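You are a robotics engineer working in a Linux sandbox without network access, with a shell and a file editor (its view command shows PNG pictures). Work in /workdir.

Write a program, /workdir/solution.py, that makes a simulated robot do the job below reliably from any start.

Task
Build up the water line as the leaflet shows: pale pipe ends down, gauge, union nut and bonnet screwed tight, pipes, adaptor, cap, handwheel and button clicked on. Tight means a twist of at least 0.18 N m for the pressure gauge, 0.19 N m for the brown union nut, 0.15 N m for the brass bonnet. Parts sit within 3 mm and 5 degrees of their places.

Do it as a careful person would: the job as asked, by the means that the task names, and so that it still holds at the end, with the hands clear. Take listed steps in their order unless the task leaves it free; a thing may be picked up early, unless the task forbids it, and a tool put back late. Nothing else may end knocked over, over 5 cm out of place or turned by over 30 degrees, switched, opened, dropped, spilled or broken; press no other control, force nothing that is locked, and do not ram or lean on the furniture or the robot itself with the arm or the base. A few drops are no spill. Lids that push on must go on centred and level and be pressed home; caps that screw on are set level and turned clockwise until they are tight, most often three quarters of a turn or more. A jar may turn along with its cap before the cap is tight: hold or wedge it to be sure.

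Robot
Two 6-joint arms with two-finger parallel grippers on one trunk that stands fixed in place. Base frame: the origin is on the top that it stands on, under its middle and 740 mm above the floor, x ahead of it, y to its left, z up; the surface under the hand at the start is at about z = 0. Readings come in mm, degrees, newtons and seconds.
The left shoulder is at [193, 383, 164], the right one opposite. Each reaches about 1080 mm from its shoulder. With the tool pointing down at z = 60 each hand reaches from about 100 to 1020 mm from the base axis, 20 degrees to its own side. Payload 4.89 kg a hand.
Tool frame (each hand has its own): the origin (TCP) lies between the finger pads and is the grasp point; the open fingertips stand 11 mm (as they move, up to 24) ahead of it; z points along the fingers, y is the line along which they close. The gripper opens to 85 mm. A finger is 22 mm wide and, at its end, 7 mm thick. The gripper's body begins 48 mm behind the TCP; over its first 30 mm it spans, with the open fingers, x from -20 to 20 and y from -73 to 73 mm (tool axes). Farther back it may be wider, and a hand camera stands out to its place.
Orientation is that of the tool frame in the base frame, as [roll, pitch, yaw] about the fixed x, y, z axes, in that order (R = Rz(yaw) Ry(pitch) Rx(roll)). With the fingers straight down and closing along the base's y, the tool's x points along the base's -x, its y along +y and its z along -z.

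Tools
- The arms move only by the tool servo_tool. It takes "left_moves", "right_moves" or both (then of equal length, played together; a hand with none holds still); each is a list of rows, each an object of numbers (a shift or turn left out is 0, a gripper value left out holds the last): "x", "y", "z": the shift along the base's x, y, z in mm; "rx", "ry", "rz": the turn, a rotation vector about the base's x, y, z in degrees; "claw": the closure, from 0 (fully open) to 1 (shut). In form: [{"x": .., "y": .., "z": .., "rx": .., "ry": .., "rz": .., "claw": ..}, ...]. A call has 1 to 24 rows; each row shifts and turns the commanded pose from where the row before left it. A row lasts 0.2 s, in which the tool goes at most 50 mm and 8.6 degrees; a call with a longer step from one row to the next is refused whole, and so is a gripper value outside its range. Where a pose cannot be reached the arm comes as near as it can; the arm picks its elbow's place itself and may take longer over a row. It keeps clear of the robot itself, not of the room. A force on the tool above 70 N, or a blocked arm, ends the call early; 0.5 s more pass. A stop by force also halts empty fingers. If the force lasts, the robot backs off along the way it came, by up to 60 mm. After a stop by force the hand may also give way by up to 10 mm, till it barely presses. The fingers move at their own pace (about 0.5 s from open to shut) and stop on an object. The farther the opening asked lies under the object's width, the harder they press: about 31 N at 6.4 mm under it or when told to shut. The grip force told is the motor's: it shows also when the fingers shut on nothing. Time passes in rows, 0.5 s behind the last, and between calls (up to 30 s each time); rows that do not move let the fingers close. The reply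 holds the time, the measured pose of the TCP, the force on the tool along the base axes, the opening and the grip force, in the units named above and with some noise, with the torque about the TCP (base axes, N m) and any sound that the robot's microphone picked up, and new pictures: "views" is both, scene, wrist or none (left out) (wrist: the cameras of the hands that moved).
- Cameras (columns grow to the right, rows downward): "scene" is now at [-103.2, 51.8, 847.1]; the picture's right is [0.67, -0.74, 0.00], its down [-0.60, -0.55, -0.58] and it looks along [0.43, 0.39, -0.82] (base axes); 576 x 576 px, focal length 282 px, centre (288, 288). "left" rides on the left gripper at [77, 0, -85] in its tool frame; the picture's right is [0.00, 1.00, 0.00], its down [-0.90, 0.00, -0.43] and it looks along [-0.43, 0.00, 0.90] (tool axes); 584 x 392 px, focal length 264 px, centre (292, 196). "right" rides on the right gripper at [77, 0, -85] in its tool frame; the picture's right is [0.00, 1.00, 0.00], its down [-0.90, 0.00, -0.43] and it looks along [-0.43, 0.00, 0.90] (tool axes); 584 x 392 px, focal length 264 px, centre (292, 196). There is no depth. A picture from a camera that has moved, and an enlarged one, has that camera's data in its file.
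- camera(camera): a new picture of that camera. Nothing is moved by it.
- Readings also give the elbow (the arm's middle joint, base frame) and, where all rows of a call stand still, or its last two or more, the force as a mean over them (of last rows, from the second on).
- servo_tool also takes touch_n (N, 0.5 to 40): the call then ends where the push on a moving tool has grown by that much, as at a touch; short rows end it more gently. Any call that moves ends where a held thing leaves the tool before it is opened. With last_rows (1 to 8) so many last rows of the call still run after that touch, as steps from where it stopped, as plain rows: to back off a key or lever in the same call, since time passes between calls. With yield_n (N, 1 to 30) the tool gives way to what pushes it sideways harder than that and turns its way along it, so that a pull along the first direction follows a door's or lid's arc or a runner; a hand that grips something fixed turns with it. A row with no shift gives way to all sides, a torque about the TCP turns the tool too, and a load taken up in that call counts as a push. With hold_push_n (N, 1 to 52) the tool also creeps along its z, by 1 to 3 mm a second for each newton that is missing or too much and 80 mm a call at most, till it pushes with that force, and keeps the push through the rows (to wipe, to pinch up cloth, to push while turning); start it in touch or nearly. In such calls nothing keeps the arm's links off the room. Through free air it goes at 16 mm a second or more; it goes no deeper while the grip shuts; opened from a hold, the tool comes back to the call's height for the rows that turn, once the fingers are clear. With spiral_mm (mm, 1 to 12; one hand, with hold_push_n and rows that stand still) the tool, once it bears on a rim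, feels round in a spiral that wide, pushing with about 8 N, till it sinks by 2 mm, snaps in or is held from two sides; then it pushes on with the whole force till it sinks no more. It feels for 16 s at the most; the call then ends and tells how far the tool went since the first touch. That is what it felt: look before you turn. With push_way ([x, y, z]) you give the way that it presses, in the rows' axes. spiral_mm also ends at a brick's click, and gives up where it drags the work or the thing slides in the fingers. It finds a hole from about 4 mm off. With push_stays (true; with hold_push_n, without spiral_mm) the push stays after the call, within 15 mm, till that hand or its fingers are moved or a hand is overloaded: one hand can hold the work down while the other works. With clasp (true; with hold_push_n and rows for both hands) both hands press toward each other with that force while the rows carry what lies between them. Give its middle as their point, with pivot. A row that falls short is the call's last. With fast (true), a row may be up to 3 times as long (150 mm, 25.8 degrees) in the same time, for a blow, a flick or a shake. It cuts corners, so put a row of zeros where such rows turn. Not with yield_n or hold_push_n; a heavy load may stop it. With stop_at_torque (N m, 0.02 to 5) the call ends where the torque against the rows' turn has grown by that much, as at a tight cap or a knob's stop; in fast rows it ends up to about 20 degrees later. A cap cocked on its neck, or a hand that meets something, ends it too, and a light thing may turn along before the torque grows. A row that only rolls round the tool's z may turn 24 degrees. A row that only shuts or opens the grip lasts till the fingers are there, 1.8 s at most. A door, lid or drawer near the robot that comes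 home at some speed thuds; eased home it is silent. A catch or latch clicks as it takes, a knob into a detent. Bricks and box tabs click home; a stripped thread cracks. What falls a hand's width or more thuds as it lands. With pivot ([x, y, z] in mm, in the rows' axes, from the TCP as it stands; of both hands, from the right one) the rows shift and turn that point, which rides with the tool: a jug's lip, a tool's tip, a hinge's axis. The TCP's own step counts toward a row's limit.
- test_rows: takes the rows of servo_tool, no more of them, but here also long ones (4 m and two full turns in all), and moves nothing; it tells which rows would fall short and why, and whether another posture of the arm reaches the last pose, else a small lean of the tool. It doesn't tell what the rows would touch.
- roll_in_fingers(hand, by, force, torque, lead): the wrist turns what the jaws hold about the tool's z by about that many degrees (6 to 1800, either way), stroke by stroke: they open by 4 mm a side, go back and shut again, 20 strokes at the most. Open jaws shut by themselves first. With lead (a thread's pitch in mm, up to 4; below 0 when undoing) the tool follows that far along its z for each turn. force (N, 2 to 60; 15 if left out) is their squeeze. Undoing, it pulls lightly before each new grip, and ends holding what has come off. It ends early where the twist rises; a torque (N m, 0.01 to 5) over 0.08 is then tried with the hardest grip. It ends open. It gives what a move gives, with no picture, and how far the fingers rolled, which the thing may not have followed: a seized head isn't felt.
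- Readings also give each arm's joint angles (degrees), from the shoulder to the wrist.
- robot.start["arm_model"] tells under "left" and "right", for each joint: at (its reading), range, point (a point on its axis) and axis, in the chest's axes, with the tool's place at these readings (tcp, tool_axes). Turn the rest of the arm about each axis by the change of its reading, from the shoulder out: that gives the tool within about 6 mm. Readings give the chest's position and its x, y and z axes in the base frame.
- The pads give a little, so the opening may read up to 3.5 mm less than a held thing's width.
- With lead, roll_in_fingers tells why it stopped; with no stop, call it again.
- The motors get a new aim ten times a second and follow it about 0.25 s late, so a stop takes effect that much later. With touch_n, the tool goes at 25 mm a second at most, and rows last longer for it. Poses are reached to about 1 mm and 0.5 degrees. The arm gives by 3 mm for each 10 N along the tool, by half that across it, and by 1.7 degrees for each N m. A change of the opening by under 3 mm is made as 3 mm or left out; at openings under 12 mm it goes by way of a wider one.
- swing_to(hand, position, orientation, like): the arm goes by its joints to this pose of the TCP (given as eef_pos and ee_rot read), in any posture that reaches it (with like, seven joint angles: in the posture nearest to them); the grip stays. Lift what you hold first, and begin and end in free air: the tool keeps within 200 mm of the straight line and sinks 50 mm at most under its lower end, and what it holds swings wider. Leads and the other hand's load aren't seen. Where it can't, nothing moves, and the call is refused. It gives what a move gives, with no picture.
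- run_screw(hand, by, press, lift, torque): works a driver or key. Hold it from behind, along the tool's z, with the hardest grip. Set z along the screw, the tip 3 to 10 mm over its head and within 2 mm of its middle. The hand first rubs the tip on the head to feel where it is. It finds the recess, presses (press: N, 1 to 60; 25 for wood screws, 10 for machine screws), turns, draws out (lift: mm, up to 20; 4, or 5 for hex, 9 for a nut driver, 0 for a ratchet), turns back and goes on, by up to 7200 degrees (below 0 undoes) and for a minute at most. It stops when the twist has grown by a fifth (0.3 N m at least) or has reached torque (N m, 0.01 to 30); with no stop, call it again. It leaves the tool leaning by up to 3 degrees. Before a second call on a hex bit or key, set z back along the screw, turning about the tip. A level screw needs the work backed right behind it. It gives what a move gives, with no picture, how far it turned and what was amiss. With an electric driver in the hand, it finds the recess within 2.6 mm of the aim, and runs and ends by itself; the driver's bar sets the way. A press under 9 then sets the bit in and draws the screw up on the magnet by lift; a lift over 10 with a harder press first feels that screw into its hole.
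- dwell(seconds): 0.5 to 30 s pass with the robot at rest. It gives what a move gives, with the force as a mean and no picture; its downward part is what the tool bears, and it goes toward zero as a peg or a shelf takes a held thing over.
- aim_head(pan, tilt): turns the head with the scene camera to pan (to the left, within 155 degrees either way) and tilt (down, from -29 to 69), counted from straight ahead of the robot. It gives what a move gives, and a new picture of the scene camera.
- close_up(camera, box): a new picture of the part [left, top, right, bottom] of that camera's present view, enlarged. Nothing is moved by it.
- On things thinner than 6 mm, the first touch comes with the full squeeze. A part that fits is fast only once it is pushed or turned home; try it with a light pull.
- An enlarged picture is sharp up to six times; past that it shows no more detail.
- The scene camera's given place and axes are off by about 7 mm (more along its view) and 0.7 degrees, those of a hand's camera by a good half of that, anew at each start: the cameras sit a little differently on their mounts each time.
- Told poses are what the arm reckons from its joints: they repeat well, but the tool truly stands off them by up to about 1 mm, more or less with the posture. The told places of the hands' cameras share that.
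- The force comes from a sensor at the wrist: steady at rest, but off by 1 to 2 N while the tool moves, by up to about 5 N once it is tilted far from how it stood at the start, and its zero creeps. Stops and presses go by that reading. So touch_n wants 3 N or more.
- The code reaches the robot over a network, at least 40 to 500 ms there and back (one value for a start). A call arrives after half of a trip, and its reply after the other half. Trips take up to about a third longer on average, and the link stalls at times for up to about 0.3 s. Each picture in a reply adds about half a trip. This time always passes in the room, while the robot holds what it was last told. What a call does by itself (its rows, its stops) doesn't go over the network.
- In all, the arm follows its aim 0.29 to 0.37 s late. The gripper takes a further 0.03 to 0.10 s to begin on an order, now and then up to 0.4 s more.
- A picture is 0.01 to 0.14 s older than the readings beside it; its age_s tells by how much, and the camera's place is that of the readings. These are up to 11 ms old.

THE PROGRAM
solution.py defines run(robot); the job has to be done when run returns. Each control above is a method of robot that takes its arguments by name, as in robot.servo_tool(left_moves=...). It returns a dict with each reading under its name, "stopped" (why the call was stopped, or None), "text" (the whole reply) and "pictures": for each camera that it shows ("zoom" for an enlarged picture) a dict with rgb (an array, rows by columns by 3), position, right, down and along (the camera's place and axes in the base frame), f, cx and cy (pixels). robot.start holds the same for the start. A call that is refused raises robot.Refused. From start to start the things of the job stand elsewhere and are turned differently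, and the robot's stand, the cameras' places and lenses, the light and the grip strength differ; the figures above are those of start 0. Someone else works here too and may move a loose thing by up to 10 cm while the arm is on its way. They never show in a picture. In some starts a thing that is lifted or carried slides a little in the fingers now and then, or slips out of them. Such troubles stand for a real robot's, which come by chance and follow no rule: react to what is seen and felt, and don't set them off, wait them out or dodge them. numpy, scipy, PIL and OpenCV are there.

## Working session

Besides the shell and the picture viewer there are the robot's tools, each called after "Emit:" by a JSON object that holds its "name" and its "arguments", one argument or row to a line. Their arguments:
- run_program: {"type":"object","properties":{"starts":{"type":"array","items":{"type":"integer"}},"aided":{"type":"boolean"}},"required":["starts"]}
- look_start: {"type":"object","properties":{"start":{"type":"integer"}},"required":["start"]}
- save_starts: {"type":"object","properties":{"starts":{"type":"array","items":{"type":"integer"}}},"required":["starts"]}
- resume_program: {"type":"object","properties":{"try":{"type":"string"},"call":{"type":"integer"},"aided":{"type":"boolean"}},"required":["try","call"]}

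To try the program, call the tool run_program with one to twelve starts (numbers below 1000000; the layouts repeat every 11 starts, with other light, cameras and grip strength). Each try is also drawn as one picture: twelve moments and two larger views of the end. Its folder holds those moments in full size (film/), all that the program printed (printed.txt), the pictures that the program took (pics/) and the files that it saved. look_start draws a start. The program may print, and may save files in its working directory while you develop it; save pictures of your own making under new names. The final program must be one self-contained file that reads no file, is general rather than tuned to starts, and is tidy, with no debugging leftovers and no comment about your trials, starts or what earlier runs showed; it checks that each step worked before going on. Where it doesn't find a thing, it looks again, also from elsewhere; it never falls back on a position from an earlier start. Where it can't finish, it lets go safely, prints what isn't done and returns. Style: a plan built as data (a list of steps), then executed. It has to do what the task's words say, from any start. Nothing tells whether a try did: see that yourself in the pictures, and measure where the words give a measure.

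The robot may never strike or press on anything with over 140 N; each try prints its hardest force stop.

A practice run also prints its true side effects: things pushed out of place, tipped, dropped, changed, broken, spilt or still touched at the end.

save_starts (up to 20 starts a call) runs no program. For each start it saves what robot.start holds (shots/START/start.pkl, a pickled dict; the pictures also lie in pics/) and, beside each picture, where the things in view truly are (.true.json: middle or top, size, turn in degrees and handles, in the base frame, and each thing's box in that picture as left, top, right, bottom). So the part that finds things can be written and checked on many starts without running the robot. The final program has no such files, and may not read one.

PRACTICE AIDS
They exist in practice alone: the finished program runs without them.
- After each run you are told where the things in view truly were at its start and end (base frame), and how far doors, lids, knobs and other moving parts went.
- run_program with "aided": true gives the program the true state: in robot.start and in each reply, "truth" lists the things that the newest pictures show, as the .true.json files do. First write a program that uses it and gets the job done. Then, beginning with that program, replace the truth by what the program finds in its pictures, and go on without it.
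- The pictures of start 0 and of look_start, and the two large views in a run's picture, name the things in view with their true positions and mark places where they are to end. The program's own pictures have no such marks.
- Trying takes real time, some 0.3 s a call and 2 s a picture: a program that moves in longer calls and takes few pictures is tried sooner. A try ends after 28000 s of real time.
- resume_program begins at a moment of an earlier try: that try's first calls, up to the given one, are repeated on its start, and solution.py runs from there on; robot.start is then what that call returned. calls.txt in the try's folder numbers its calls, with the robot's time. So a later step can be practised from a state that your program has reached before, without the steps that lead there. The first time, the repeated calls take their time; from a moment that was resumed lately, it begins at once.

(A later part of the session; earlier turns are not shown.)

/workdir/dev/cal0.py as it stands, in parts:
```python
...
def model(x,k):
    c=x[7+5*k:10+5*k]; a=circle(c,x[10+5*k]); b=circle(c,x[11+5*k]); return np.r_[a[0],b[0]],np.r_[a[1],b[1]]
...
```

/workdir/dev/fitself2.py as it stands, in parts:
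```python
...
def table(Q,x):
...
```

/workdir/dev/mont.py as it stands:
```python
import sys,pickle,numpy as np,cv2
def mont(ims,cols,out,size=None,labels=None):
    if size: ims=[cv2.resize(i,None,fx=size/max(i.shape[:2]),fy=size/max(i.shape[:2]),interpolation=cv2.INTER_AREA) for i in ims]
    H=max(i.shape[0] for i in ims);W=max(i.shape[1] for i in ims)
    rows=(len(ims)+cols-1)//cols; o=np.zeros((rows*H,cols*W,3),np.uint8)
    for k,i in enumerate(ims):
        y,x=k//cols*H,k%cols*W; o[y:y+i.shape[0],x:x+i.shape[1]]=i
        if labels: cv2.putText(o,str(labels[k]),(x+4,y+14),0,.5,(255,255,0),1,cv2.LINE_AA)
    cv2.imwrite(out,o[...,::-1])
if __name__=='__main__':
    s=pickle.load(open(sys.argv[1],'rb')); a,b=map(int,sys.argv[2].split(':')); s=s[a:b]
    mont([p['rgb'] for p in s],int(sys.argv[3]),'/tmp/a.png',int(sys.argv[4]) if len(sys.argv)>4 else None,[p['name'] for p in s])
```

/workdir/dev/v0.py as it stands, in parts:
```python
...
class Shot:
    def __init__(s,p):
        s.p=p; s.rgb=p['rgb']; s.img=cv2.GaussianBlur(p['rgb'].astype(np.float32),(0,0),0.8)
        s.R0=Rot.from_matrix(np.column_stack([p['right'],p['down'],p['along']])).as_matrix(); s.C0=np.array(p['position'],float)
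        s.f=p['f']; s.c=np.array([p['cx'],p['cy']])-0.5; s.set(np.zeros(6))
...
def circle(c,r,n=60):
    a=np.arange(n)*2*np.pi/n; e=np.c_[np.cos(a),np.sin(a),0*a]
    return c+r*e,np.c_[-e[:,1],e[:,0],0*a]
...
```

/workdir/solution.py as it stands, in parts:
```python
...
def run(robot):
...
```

```bash
mkdir -p /workdir/src; cd /workdir
cat > src/10_head.py <<'E'
"""Builds up the water line of the leaflet with the arm that stands nearest to its manifold.

Every part is a solid of revolution. Its outline serves to find it in the hand camera's pictures, to measure
its pose (on the bench, in the fingers and on the line), to choose grips and to keep the arm clear of it.
Lengths are in mm and angles in degrees. A pose is a 4 x 4 matrix; a part's origin is the middle of the end
that goes down, and its z runs along its axis.
"""
import heapq
from dataclasses import dataclass
from functools import cached_property

import cv2
import numpy as np
from scipy import ndimage
from scipy.optimize import least_squares
from scipy.spatial import ConvexHull
from scipy.spatial.transform import Rotation

UP = np.array([0.0, 0.0, 1.0])


class Trouble(Exception):
    """An attempt went wrong; the step looks again and starts over."""


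# ---------------------------------------------------------------- poses

def pose(shift=(0, 0, 0), turn=(0, 0, 0)):
    """The pose with this position and this rotation vector."""
    result = np.eye(4)
    result[:3, :3] = Rotation.from_rotvec(turn, degrees=True).as_matrix()
    result[:3, 3] = shift
    return result


def spin(angle):
    return pose(turn=(0, 0, angle))


def pitch(angle):
    return pose(turn=(0, angle, 0))


def along(length):
    return pose((0, 0, length))


def invert(frame):
    return np.linalg.inv(frame)


def apply(frame, points):
    return np.asarray(points, float) @ frame[:3, :3].T + frame[:3, 3]


def difference(start, end):
    """Shift and rotation vector, in base axes, that lead from one pose to another."""
    turn = Rotation.from_matrix(end[:3, :3] @ start[:3, :3].T).as_rotvec(degrees=True)
    return np.r_[end[:3, 3] - start[:3, 3], turn]


def lean(frame):
    """Angle between a pose's z and the vertical."""
    return float(np.degrees(np.arccos(np.clip(frame[2, 2], -1, 1))))


def norm(vectors):
    return np.linalg.norm(vectors, axis=-1)


def unit(vectors):
    return vectors / np.maximum(norm(vectors), 1e-9)[..., None]


def dot(a, b):
    return np.sum(a * b, axis=-1)


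def lattice(*axes):
    """All combinations of the given coordinates, one a row."""
    return np.stack(np.meshgrid(*axes, indexing="ij"), -1).reshape(-1, len(axes)).astype(float)


def segment_distance(points, start, end):
    way = end - start
    share = np.clip(dot(points - start, way) / dot(way, way), 0, 1)
    return norm(points - start - share[..., None] * way)


E
cat > src/20_shape.py <<'E'
# ---------------------------------------------------------------- shapes

MATERIALS = ("bench", "brown", "pale", "blue", "brass", "red", "orange", "black", "white", "steel", "wood")


class Shape:
    """A solid of revolution, from its outline: (radius, height, material up to the next corner), anticlockwise."""

    CELL = 0.2

    def __init__(self, *outline):
        self.corners = np.array([corner[:2] for corner in outline], float)
        self.materials = [MATERIALS.index(corner[2]) for corner in outline]
        self.radius, self.height = self.corners.max(0)
        self.middle = np.array([0, 0, self.height / 2])
        self.reach = float(norm(self.corners - [0, self.height / 2]).max())
        self.faces = [(a, b) for a, b in zip(self.corners, np.roll(self.corners, -1, 0)) if a[0] + b[0] > 0]

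    @cached_property
    def section(self):
        """Material of each cell of the half section, 0 for air."""
        pixels = np.rint(self.corners / self.CELL + [0, 1]).astype(np.int32)
        size = pixels.max(0)[::-1] + 2
        solid = cv2.fillPoly(np.zeros(size, np.uint8), [pixels], 1)
        skin = np.zeros(size, np.uint8)
        for a, b, material in zip(pixels, np.roll(pixels, -1, 0), self.materials):
            if a[0] + b[0] > 0:
                cv2.line(skin, a.tolist(), b.tolist(), material)
        nearest = ndimage.distance_transform_edt(skin == 0, return_distances=False, return_indices=True)
        return skin[tuple(nearest)] * solid

    @cached_property
    def core(self):
        """The half section less a thin skin, so that a surface does not hide itself."""
        return cv2.erode((self.section > 0).astype(np.uint8), np.ones((3, 3), np.uint8))

    def _look_up(self, table, points):
        row = np.clip(points[..., 2] / self.CELL + 1.5, 0, table.shape[0] - 1).astype(int)
        column = np.minimum(np.hypot(points[..., 0], points[..., 1]) / self.CELL + 0.5, table.shape[1] - 1)
        return table[row, column.astype(int)]

    def cast(self, eye, rays):
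        """The material that each ray from the eye meets first, 0 for none."""
        depth = dot(self.middle - eye, rays)[:, None] + np.arange(-self.reach, self.reach, 0.8)
        met = self._look_up(self.section, eye + depth[..., None] * rays[:, None])
        return met[np.arange(len(met)), (met > 0).argmax(1)]

    def hides(self, eye, points):
        steps = np.arange(0.7, 2 * self.reach, 0.7)[:, None]
        return self._look_up(self.core, points[:, None] + steps * unit(eye - points)[:, None]).any(1)

    def edges(self, eye):
        """Points and directions of the rims and flanks that show as edges from the eye."""
        points, directions = [], []
        for radius, height in self.corners[self.corners[:, 0] > 0]:
            angle = np.linspace(0, 2 * np.pi, int(24 + 2 * radius), endpoint=False)
            points.append(np.c_[radius * np.cos(angle), radius * np.sin(angle), np.full_like(angle, height)])
            directions.append(np.c_[-np.sin(angle), np.cos(angle), 0 * angle])
        for start, end in self.faces:
            widening, rise = end - start
            grazing = (rise * start[0] + widening * (eye[2] - start[1])) / (rise * np.hypot(*eye[:2]) + 1e-9)
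            if rise > 2 and abs(grazing) < 1:
                radius, height = np.linspace(start, end, int(rise / 1.5) + 3)[1:-1].T
                for angle in np.arctan2(eye[1], eye[0]) + np.array([-1, 1]) * np.arccos(grazing):
                    points.append(np.c_[radius * np.cos(angle), radius * np.sin(angle), height])
                    way = unit(np.array([widening * np.cos(angle), widening * np.sin(angle), rise]))
                    directions.append(np.tile(way, (len(radius), 1)))
        points, directions = np.concatenate(points), np.concatenate(directions)
        seen = ~self.hides(eye, points)
        return points[seen], directions[seen]

    def skin(self, spacing):
        """Points all over the surface."""
        rings = np.concatenate([np.linspace(a, b, int(norm(b - a) / spacing) + 2)[:-1] for a, b in self.faces])
        points = []
        for radius, height in rings:
            angle = np.linspace(0, 2 * np.pi, int(2 * np.pi * radius / spacing) + 1, endpoint=False)
            points.append(np.c_[radius * np.cos(angle), radius * np.sin(angle), np.full_like(angle, height)])
        return np.concatenate(points)

    def lowest(self, frame):
        """Height of the lowest point in this pose."""
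        sine = np.hypot(frame[0, 2], frame[1, 2])
        return float(frame[2, 3] + np.min(self.corners[:, 1] * frame[2, 2] - self.corners[:, 0] * sine))

    def resting(self, place, heading, leaning, level=0.0):
        """The pose on a level surface, with the middle over this place and the axis leaning to this heading."""
        frame = spin(heading) @ pitch(leaning) @ pose(-self.middle)
        return pose((place[0], place[1], level - self.lowest(frame))) @ frame

    @cached_property
    def rests(self):
        """The leans at which the shape can lie still: the faces of its hull that its weight falls on."""
        row, column = np.nonzero(self.section)
        weight = np.array([0, np.average((row - 1) * self.CELL, weights=column)])
        both = np.r_[self.corners, self.corners * [-1, 1]]
        hull = both[ConvexHull(both).vertices]
        leans = []
        for start, end in zip(hull, np.roll(hull, -1, 0)):
            length, way = norm(end - start), unit(end - start)
            if way[1] > -1e-6 and length > 3 and -1 < dot(weight - start, way) < length + 1:
                leans.append(float(np.degrees(np.arctan2(abs(way[1]), way[0]))))
        return sorted(leans)


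E
cat > src/30_data.py <<'E'
# ---------------------------------------------------------------- the kit

@dataclass(frozen=True, eq=False)
class Part:
    name: str
    shape: Shape
    bands: tuple          # where fingers may hold it: (lowest height, highest height, width); the first is for fitting
    tips: float           # the fingertips' height on the part when it is held from above for fitting
    squeeze: float = 85   # how far under its width the jaws are told to shut


def pipe(name, length, tips):
    outline = Shape((11, 0, "pale"), (12.5, 2, "pale"), (12.5, 20, "brown"), (12.5, length - 1, "brown"),
                    (11, length, "brown"))
    return Part(name, outline, ((2, length - 1, 25),), tips)


LONG_PIPE = pipe("long brown pipe", 85, tips=62)
SHORT_PIPE = pipe("short brown pipe", 52, tips=30)
ADAPTOR = Part("blue adaptor", Shape(
    (12.8, 0, "blue"), (17, 0, "blue"), (17, 30, "blue"), (10.2, 30, "brass"), (10.2, 43, "brass"),
    (6, 43, "brass"), (6, 18, "blue"), (12.8, 18, "blue")), ((0, 30, 34),), tips=10)
STRAINER = Part("orange strainer washer", Shape(
    (0, 0, "steel"), (5.3, 0, "steel"), (5.3, 12, "orange"), (9.25, 12, "orange"), (9.25, 16, "orange"),
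    (4, 16, "orange"), (4, 12, "black"), (0, 12, "black")), ((12, 16, 18.5),), tips=11, squeeze=3)
GAUGE = Part("pressure gauge", Shape(
    (10.5, 0, "brass"), (15, 0, "brass"), (15, 17, "brass"), (6.5, 17, "brass"), (6.5, 24, "black"),
    (24, 24, "black"), (26, 26, "black"), (26, 41.5, "steel"), (26.5, 45, "steel"), (24.3, 46, "white"),
    (0, 46, "white"), (0, 14, "brass"), (10.5, 14, "brass")), ((26, 46, 52.5),), tips=27)
GASKET = Part("black union gasket", Shape(
    (9, 0, "black"), (11.8, 0, "black"), (11.8, 7, "black"), (18, 7, "black"), (18, 11, "black"),
    (9, 11, "black")), ((7, 11, 36),), tips=6, squeeze=3)
TAIL = Part("brown union tail", Shape(
    (6, 0, "brown"), (8.5, 0, "brown"), (8.5, 5, "brown"), (18.5, 5, "brown"), (18.5, 10, "brown"),
    (16, 10, "brown"), (15.8, 35, "brown"), (12.75, 35, "brown"), (12.75, 17, "brown"), (6, 17, "brown")),
    ((11, 35, 31.5), (5, 10, 37)), tips=16)
NUT = Part("brown union nut", Shape(
    (20, 0, "brown"), (26.2, 0, "brown"), (26.2, 21, "brown"), (24.5, 23, "brown"), (16.5, 23, "brown"),
    (16.5, 19, "brown"), (20, 19, "brown")), ((0, 21, 53),), tips=5)
CAP = Part("white test cap", Shape(
    (12.8, 0, "white"), (16.4, 0, "white"), (16.4, 23, "white"), (14.4, 26, "white"), (0, 26, "white"),
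    (0, 20, "white"), (12.8, 20, "white")), ((0, 23, 32.5),), tips=7)
JUMPER = Part("brass jumper", Shape(
    (0, 0, "red"), (9, 0, "red"), (9, 3, "brass"), (9, 5, "brass"), (3, 5, "brass"), (3, 29, "brass"),
    (0, 29, "brass")), ((6, 29, 6), (0, 5, 18)), tips=20)
BONNET = Part("brass bonnet", Shape(
    (5, 0, "brass"), (10, 0, "brass"), (10, 8, "brass"), (13.5, 8, "brass"), (13.5, 22, "brass"),
    (4.5, 22, "brass"), (4.5, 57, "brass"), (0, 57, "brass"), (0, 20, "brass"), (5, 20, "brass")),
    ((8, 22, 31), (24, 57, 9)), tips=11)
DOME = Part("chrome cover dome", Shape(
    (24, 0, "steel"), (26, 0, "steel"), (25.8, 10, "steel"), (23, 19, "steel"), (17, 22.5, "steel"),
    (5.3, 23, "steel"), (5.3, 20, "steel"), (17, 19, "steel"), (24, 14, "steel")), ((0, 11, 52),), tips=2.5)
HANDWHEEL = Part("red handwheel", Shape(
    (4.7, 0, "red"), (9, 0, "red"), (9, 9, "red"), (22.6, 9, "red"), (22.6, 20, "red"), (20.8, 22, "red"),
    (5.3, 22, "red"), (5.3, 16, "red"), (0, 16, "red"), (0, 13, "red"), (4.7, 13, "red")),
    ((9, 21, 46),), tips=6)
BUTTON = Part("blue index button", Shape(
    (0, 0, "blue"), (5, 0, "blue"), (5, 5, "blue"), (8.5, 5, "blue"), (8.5, 12, "blue"), (7, 13.5, "blue"),
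    (0, 13.5, "blue")), ((5, 12, 17),), tips=6)

PARTS = (LONG_PIPE, SHORT_PIPE, ADAPTOR, STRAINER, GAUGE, GASKET, TAIL, NUT, CAP, JUMPER, BONNET, DOME,
         HANDWHEEL, BUTTON)


@dataclass(frozen=True, eq=False)
class Port:
    """An upright opening of the manifold, whose origin is on the bench under its middle and whose y runs along it."""
    offset: float
    outer: float
    inner: float

    RIM = 70.2

    @cached_property
    def shape(self):
        return Shape((self.inner, 0, "brown"), (self.outer, 0, "brown"), (self.outer, self.RIM, "brown"),
                     (self.inner, self.RIM, "brown"))

    def edges(self, eye):
        points, directions = self.shape.edges(eye)
        rim = points[:, 2] == self.RIM
        return points[rim], directions[rim]


VALVE, UNION, TEE = PORTS = Port(-95, 14.6, 10.65), Port(0, 19.1, 12.25), Port(95, 16.3, 12.8)
BOARD = (40, 140, 20)      # half width, half length and height of the manifold's board
RUN = (17, 136, 56)        # the same of the pipe run on it


E
cat > src/40_arm.py <<'E'
# ---------------------------------------------------------------- the arm

CAMERA = np.array([77.0, 0.0, -85.0])      # in the tool frame
FINGERS_DOWN = pitch(180)


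def fingertips(opening):
    """How far the fingertips stand ahead of the TCP."""
    return float(np.sqrt(57 ** 2 - (opening / 2 - 4.5) ** 2) - 31.5)


def balls(points, radius):
    return np.c_[points, np.full(len(points), radius)]


def pad_points(opening):
    """Points on the two fingers, in the tool frame."""
    half, tip = opening / 2, fingertips(opening)
    pad = lattice(np.linspace(-11, 11, 7), half + np.array([0, 3.5, 7]), tip - np.array([0, 8, 20, 36]))
    back = lattice([-8, -3, 3, 8], [half + 13], tip - np.array([6, 16, 28]))
    finger = np.r_[pad, back]
    return np.r_[finger, finger * [1, -1, 1]]


def hand_balls(opening):
    """Balls (x, y, z, radius) that fill the hand behind the fingers, with its camera, in the tool frame."""
    half, tip = opening / 2, fingertips(opening)
    links = np.array([[0, half + 12, tip - 42], [0, half + 17, tip - 52], [0, 0.7 * half + 27, 0.5 * tip - 66],
                      [0, 0.45 * half + 37, -80], [0, half / 2 + 6, tip - 58], [0, 20, -62], [0, 0, -62]])
    links = np.r_[links + [7, 0, 0], links - [7, 0, 0]]
    return np.r_[balls(np.r_[links, links * [1, -1, 1]], 14),
                 balls(lattice([0], [0], [-110, -140, -175, -210, -242, -265]), 46),
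                 balls(lattice([68, 88], [-12, 12], [-97, -115]), 19),
                 balls(lattice([-43], [-10, 10], [-94, -120]), 19)]


class Arm:
    """Kinematics of one six-joint arm. Joint values come as rows of six; the left arm mirrors the right one."""

    UPPER, FORE, OFFSET, WRIST, TOOL = 425.0, 392.0, 134.0, 100.0, 242.0
    LOW, HIGH = np.array([-165, -80, 12, -60, 18, -171]), np.array([165, 100, 162, 265, 162, 171])
    MAST = np.array([[-65.0, 0, 0], [-90.0, 0, 600]])

    def __init__(self, side, start):
        self.shoulder = np.array(start["chest position"]) + start["arm_model"][side]["point"][0]
        self.mirror = np.array([1, 1 if side == "right" else -1, 1])

    def _links(self, joints):
        pan, lift, elbow, bend, swing, roll = np.radians(joints).T[..., None]
        ahead = np.c_[np.cos(pan), np.sin(pan), 0 * pan]
        aside = np.cross(UP, ahead)
        dip = lift + elbow - bend
        link = ahead * np.cos(dip) - UP * np.sin(dip)
        z = aside * np.cos(swing) - (UP * np.cos(dip) + ahead * np.sin(dip)) * np.sin(swing)
        x = -link * np.cos(roll) - np.cross(z, link) * np.sin(roll)
        upper = self.UPPER * (ahead * np.sin(lift) + UP * np.cos(lift))
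        fore = self.FORE * (ahead * np.sin(lift + elbow) + UP * np.cos(lift + elbow))
        return [vector * self.mirror for vector in (aside, upper, fore, link, x, z)]

    def tool(self, joints):
        """The tool's pose for each row of joint values."""
        aside, upper, fore, link, x, z = self._links(joints)
        tcp = self.shoulder + upper + fore + self.OFFSET * aside + self.WRIST * link + self.TOOL * z
        frames = np.tile(np.eye(4), (len(joints), 1, 1))
        frames[:, :3] = np.stack([x, np.cross(z, x), z, tcp], -1)
        return frames

    def joints(self, frames):
        """Joint values for each tool pose, elbow up; a row of NaN where it is out of reach."""
        frames = np.asarray(frames)
        x, z = frames[:, :3, 0] * self.mirror, frames[:, :3, 2] * self.mirror
        centre = (frames[:, :3, 3] - self.shoulder) * self.mirror - self.TOOL * z
        with np.errstate(invalid="ignore"):
            span = np.hypot(centre[:, 0], centre[:, 1])
            pan = np.arctan2(centre[:, 1], centre[:, 0]) - np.arcsin(self.OFFSET / span)
            ahead = np.c_[np.cos(pan), np.sin(pan), 0 * pan]
            swing = np.arccos(dot(z, np.cross(UP, ahead)))
            dip = np.arctan2(-dot(z, ahead), -z[:, 2])
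            link = ahead * np.cos(dip)[:, None] - UP * np.sin(dip)[:, None]
            out, up = dot(centre - self.WRIST * link, ahead), centre[:, 2] - self.WRIST * link[:, 2]
            elbow = np.arccos((out ** 2 + up ** 2 - self.UPPER ** 2 - self.FORE ** 2) / (2 * self.UPPER * self.FORE))
            lift = np.arctan2(out, up) - np.arctan2(self.FORE * np.sin(elbow), self.UPPER + self.FORE * np.cos(elbow))
            roll = np.arctan2(-dot(x, np.cross(z, link)), -dot(x, link))
            joints = np.degrees(np.c_[pan, lift, elbow, lift + elbow - dip, swing, roll])
            joints[~((joints > self.LOW) & (joints < self.HIGH)).all(1) | (span < self.OFFSET + 20)] = np.nan
        return joints

    def link_balls(self, joints):
        """Centres of balls of 52 mm radius that fill the forearm and the wrist."""
        aside, upper, fore, link = self._links(joints)[:4]
        shares = [(0.4, 0, 0), (0.6, 0, 0), (0.8, 0, 0), (1, -10, 0), (1, 60, 0), (1, 134, -20), (1, 134, 40)]
        return np.stack([self.shoulder + upper + a * fore + b * aside + c * link for a, b, c in shares], 1)

    def self_gap(self, joints, opening):
        """How much nearer the controller lets the arm come to the robot's own body."""
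        aside, upper, fore, link, x, z = (vector[:, None] for vector in self._links(joints))
        wrist = self.shoulder + upper + fore + self.OFFSET * aside
        hand = np.array([[0, opening / 2 + 2, 2, 25], [0, -opening / 2 - 2, 2, 25], [84, 0, -102, 23],
                         [0, opening / 5 + 33, -53, 37], [0, -opening / 5 - 33, -53, 37], [0, 0, -150, 47],
                         [0, 0, -215, 47], [0, 0, -280, 47], [-43, 0, -110, 21]])
        centres = wrist + self.WRIST * link + hand[:, :1] * x + hand[:, 1:2] * np.cross(z, x) \
            + (self.TOOL + hand[:, 2:3]) * z
        centres = np.concatenate([centres, wrist + np.array([[13], [94]]) * link], 1)
        radii = np.r_[hand[:, 3], 75, 75]
        root = self.shoulder + 136 * aside
        body = np.minimum(segment_distance(centres, root, root + upper) - 78.5,
                          segment_distance(centres, self.shoulder * [1, 1, 0], self.shoulder) - 89)
        body = np.minimum(body, segment_distance(centres, *self.MAST) - 50) - radii
        forearm = segment_distance(centres[:, :5], self.shoulder + upper, self.shoulder + upper + fore) - 50 - radii[:5]
        elbow = self.shoulder + upper + np.array([[0], [70], [140]]) * aside
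        mast = segment_distance(np.concatenate([elbow, elbow[:, 2:] - 0.3 * upper], 1), *self.MAST) - 90
        return np.concatenate([body, forearm, mast], 1).min(1)


E
cat > src/50_view.py <<'E'
# ---------------------------------------------------------------- pictures

class View:
    """A picture of the hand camera, with the camera's pose and the fingers that stand in front of it."""

    def __init__(self, picture, mount, tool, opening):
        self.rgb = picture["rgb"]
        self.size = np.array(self.rgb.shape[1::-1])
        self.focal, self.centre = picture["f"], np.array([picture["cx"], picture["cy"]]) - 0.5
        axes = Rotation.from_matrix(np.column_stack([picture["right"], picture["down"], picture["along"]]))
        self.told = pose(picture["position"], axes.as_rotvec(degrees=True))
        self.tool, self.opening = tool, opening
        self.remount(mount)

    def remount(self, mount):
        """Corrects the told pose by the way the camera truly sits on the hand."""
        self.frame = self.told @ mount
        self.eye = self.frame[:3, 3]

    @cached_property
    def smooth(self):
        return cv2.GaussianBlur(self.rgb.astype(np.float32), (0, 0), 0.9)

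    def project(self, points):
        local = (points - self.eye) @ self.frame[:3, :3]
        return self.centre + self.focal * local[..., :2] / np.maximum(local[..., 2:], 1)

    def rays(self, pixels):
        return unit(np.c_[(pixels - self.centre) / self.focal, np.ones(len(pixels))]) @ self.frame[:3, :3].T

    def scale(self, points):
        """Pixels to the millimetre at these points."""
        return self.focal / np.maximum((points - self.eye) @ self.frame[:3, 2], 1)

    def within(self, pixels):
        return ((pixels > 2) & (pixels < self.size - 3)).all(-1)

    @staticmethod
    def sample(image, pixels):
        pixels = pixels.astype(np.float32)
        return cv2.remap(image, pixels[..., 0], pixels[..., 1], cv2.INTER_LINEAR, borderMode=cv2.BORDER_REPLICATE)

    def behind_fingers(self, points):
        """Which points the fingers and their links hide, or nearly."""
        half, tip = self.opening / 2, fingertips(self.opening)
        to_tool = invert(self.tool)
        eye, points = apply(to_tool, self.eye), apply(to_tool, points)
        hidden = np.zeros(len(points), bool)
        for box in ([(-12, half - 1, tip - 45), (12, half + 14, tip + 1)],
                    [(-21, half - 6, -90), (21, half + 36, tip - 38)], [(-24, -1, -90), (24, 45, -46)]):
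            for side in (1, -1):
                with np.errstate(divide="ignore", invalid="ignore"):
                    cuts = (np.array(box)[:, None] * [1, side, 1] - eye) / (points - eye)
                enter, leave = cuts.min(0).max(1), cuts.max(0).min(1)
                hidden |= (enter < leave) & (enter < 1)
        return hidden

    def across(self, points, directions):
        """Where edges should lie in the picture, and their normals there."""
        pixels = self.project(points)
        way = unit(self.project(points + 0.05 * directions) - pixels)
        return pixels, np.c_[way[:, 1], -way[:, 0]]

    def contrast(self, pixels, normals, length):
        """The change of colour along each normal, at every pixel up to this length either way."""
        line = pixels[:, None] + np.arange(-length - 1, length + 2)[:, None] * normals[:, None]
        beside = 1.5 * np.c_[-normals[:, 1], normals[:, 0]][:, None]
        colours = sum(self.sample(self.smooth, line + side * beside) for side in (-1, 0, 1)) / 3
        return norm(colours[:, 2:] - colours[:, :-2]) / 2

    def best_shift(self, points, directions, distance):
        """The shift in the picture, by up to this distance, that lays the edges on the most contrast."""
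        pixels, normals = self.across(points, directions)
        reach = int(distance * self.scale(points.mean(0))) + 1
        contrast = self.contrast(pixels, normals, reach + 1)
        stride = 1 + reach // 30
        merit = ndimage.maximum_filter1d(contrast / (contrast + 6), stride, axis=1)
        shifts = lattice(*[np.arange(-reach, reach + 1, stride)] * 2)
        shifts = shifts[norm(shifts) <= reach]
        places = np.rint(shifts @ normals.T).astype(int) + reach + 1
        return shifts[merit[np.arange(len(points)), places].mean(1).argmax()]

    def match(self, points, directions, distance, shift=0):
        """The strongest nearby edge for each model point: its pixel, its normal and a weight (0 for none)."""
        pixels, normals = self.across(points, directions)
        reach = max(2, int(distance * self.scale(points.mean(0)) + 0.5))
        contrast = self.contrast(pixels + shift, normals, reach + 1)
        steps, middle = np.arange(-reach, reach + 1), contrast[:, 1:-1]
        peaks = middle * (middle >= contrast[:, :-2]) * (middle >= contrast[:, 2:]) * np.exp(-(steps / reach) ** 2)
        best = peaks.argmax(1)
        before, peak, after = (contrast[np.arange(len(points)), best + k] for k in range(3))
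        offset = steps[best] + np.clip(0.5 * (before - after) / np.minimum(before - 2 * peak + after, -1e-6), -1, 1)
        found = pixels + shift + offset[:, None] * normals
        return found, normals, (peaks.max(1) > 1.2) * self.within(found) * peak / (peak + 4)

    def misfit(self, points, found, normals, weights):
        """Weighted distances, in mm at the points, between model points and their matched edges."""
        return dot(self.project(points) - found, normals) * weights / self.scale(points)


def visible_edges(model, frame, view, others=()):
    """The model's edges, in its own frame, that neither the fingers nor the other (shape, pose) pairs hide."""
    points, directions = model.edges(apply(invert(frame), view.eye))
    placed = apply(frame, points)
    seen = view.within(view.project(placed)) & ~view.behind_fingers(placed)
    for shape, other in others:
        seen &= ~shape.hides(apply(invert(other), view.eye), apply(invert(other), placed))
    return points[seen], directions[seen]


def fit(model, views, place, spread, search, others=()):
    """Lays a model's edges on those in the views.

    place turns a list of values into the model's pose; spread tells how far each value may well lie from zero,
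    and search how far off the edges may be at first. Gives the pose and the share of edges that were found.
    """
    values, spread = np.zeros(len(spread)), np.array(spread, float)
    support = 0.0
    for stage, distance in enumerate((1.5, 1.5, 1.0, 0.7, 0.6)):
        frame, matches = place(values), []
        for view in views:
            points, directions = visible_edges(model, frame, view, others)
            if len(points) >= 12:
                edges = apply(frame, points), directions @ frame[:3, :3].T
                shift = view.best_shift(*edges, search) if stage == 0 and search else 0
                matches.append((view, points, view.match(*edges, distance, shift)))
        if not matches:
            return frame, 0.0

        def misfits(trial):
            moved = place(trial)
            return np.concatenate([view.misfit(apply(moved, points), *match) for view, points, match in matches])

        softness = distance / 3

        def residuals(trial):
            misfit = misfits(trial)
            return np.r_[misfit / (1 + (misfit / softness) ** 2) ** 0.25, 0.4 * trial / spread]

        values = least_squares(residuals, values, x_scale=spread, max_nfev=12).x
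        weights = np.concatenate([match[2] for _, _, match in matches])
        support = float(np.mean((weights > 0) & (np.abs(misfits(values)) < 0.4 * weights)))
    return place(values), support


E
cat > dev/build.sh <<'E'
#!/bin/bash
cd /workdir; cat src/*.py "$@" > solution.py; python3 -c "import ast;ast.parse(open('solution.py').read())"; cat src/*.py > dev/lib.py
E
chmod +x dev/build.sh; dev/build.sh
cat > dev/draw.py <<'E'
from lib import *
from mont import mont
import pickle
def overlay(view,model,frame,others=(),im=None,col=(0,255,0)):
    im=view.rgb.copy() if im is None else im
    p,_=visible_edges(model,frame,view,others)
    for u in view.project(apply(frame,p)): cv2.circle(im,tuple(np.rint(u*16).astype(int).tolist()),14,col,-1,cv2.LINE_AA,4)
    return im
def T(pr):
    t=np.eye(4); t[:3,3]=pr[0]; t[:3,:3]=pr[1]; return t
E
cat > dev/shapes.py <<'E'
import sys; sys.path.insert(0,'dev')
from draw import *
m=np.load('dev/mount5.npy'); mount=pose(m[:3],m[3:6])
S=pickle.load(open('runs/005_start5/parts.pkl','rb'))
D=[(STRAINER,475,490),(GASKET,403,503),(TAIL,344,634),(JUMPER,407,274),(DOME,219,141),(LONG_PIPE,298,744,-101),(ADAPTOR,465,640,-95),(BONNET,518,125,-43),(NUT,263,529),(GAUGE,152,650),(SHORT_PIPE,467,354,27),(HANDWHEEL,271,381),(CAP,232,636),(BUTTON,293,160)]
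ims=[]
import time
for i,(part,x,y,*a) in enumerate(D):
    vs=[View(p,mount,T(p['tool']),85) for p in S[2*i:2*i+2]]; sh=part.shape
    place=(lambda v:sh.resting((x+v[0],y+v[1]),a[0]+v[2],90)) if a else (lambda v:sh.resting((x+v[0],y+v[1]),0,0))
    t=time.time(); f,s=fit(sh,vs,place,[5,5,5][:2+len(a)],3); t=time.time()-t
    print(part.name,apply(f,sh.middle).round(2),round(s,2),[np.round(apply(fit(sh,[v],place,[5,5,5][:2+len(a)],3)[0],sh.middle)-apply(f,sh.middle),2)[:2].tolist() for v in vs],np.round(sh.rests),round(t,2))
    ims+=[overlay(v,sh,f)[:,96:488] for v in vs]
mont(ims[:14],5,'/tmp/a.png'); mont(ims[14:],5,'/tmp/b.png')
E
python3 dev/shapes.py
```

```text
orange strainer washer [474.86 488.77   8.  ] 0.82 [[-0.14, 0.03], [0.94, -0.01]] [  0.  72. 180.] 0.09
black union gasket [403.11 501.75   5.5 ] 0.77 [[-0.07, -0.05], [0.43, 0.69]] [  0.  90. 180.] 0.05
brown union tail [343.59 633.2   17.5 ] 0.91 [[0.15, 0.0], [-0.15, 0.68]] [  0.  27.  96. 180.] 0.06
brass jumper [407.1  273.06  14.5 ] 0.92 [[0.05, 0.02], [-0.05, 1.25]] [  0. 104. 180.] 0.04
chrome cover dome [218.91 139.5   11.5 ] 0.62 [[-0.38, 0.13], [0.11, -0.25]] [  0. 180.] 0.07
long brown pipe [298.12 742.95  12.5 ] 0.75 [[-0.06, 0.09], [0.65, -0.11]] [  0.  90. 180.] 0.05
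blue adaptor [465.55 638.61  17.  ] 0.75 [[-0.05, -0.1], [1.82, 0.01]] [  0.  90. 118. 180.] 0.07
brass bonnet [518.5  122.83  13.5 ] 0.67 [[0.02, 0.05], [0.47, -0.59]] [  0.  90. 104. 180.] 0.06
brown union nut [263.06 528.29  11.5 ] 0.64 [[0.02, 0.11], [-0.05, -0.08]] [  0.  90. 180.] 0.06
pressure gauge [151.81 649.37  23.  ] 0.54 [[0.23, 0.02], [1.59, 0.53]] [  0.  67.  88. 180.] 0.07
short brown pipe [467.03 352.59  12.5 ] 0.76 [[-0.12, 0.04], [0.24, -0.28]] [  0.  90. 180.] 0.05
red handwheel [270.96 379.77  11.  ] 0.53 [[0.03, 0.28], [-0.2, -0.45]] [  0.  33.  90. 180.] 0.06
white test cap [231.19 635.43  13.  ] 0.54 [[0.03, 0.22], [1.82, 3.99]] [  0.  90. 124. 180.] 0.06
blue index button [293.06 158.66   6.75] 0.92 [[0.06, 0.07], [-0.54, -0.41]] [  0.  55.  90. 180.] 0.04
```

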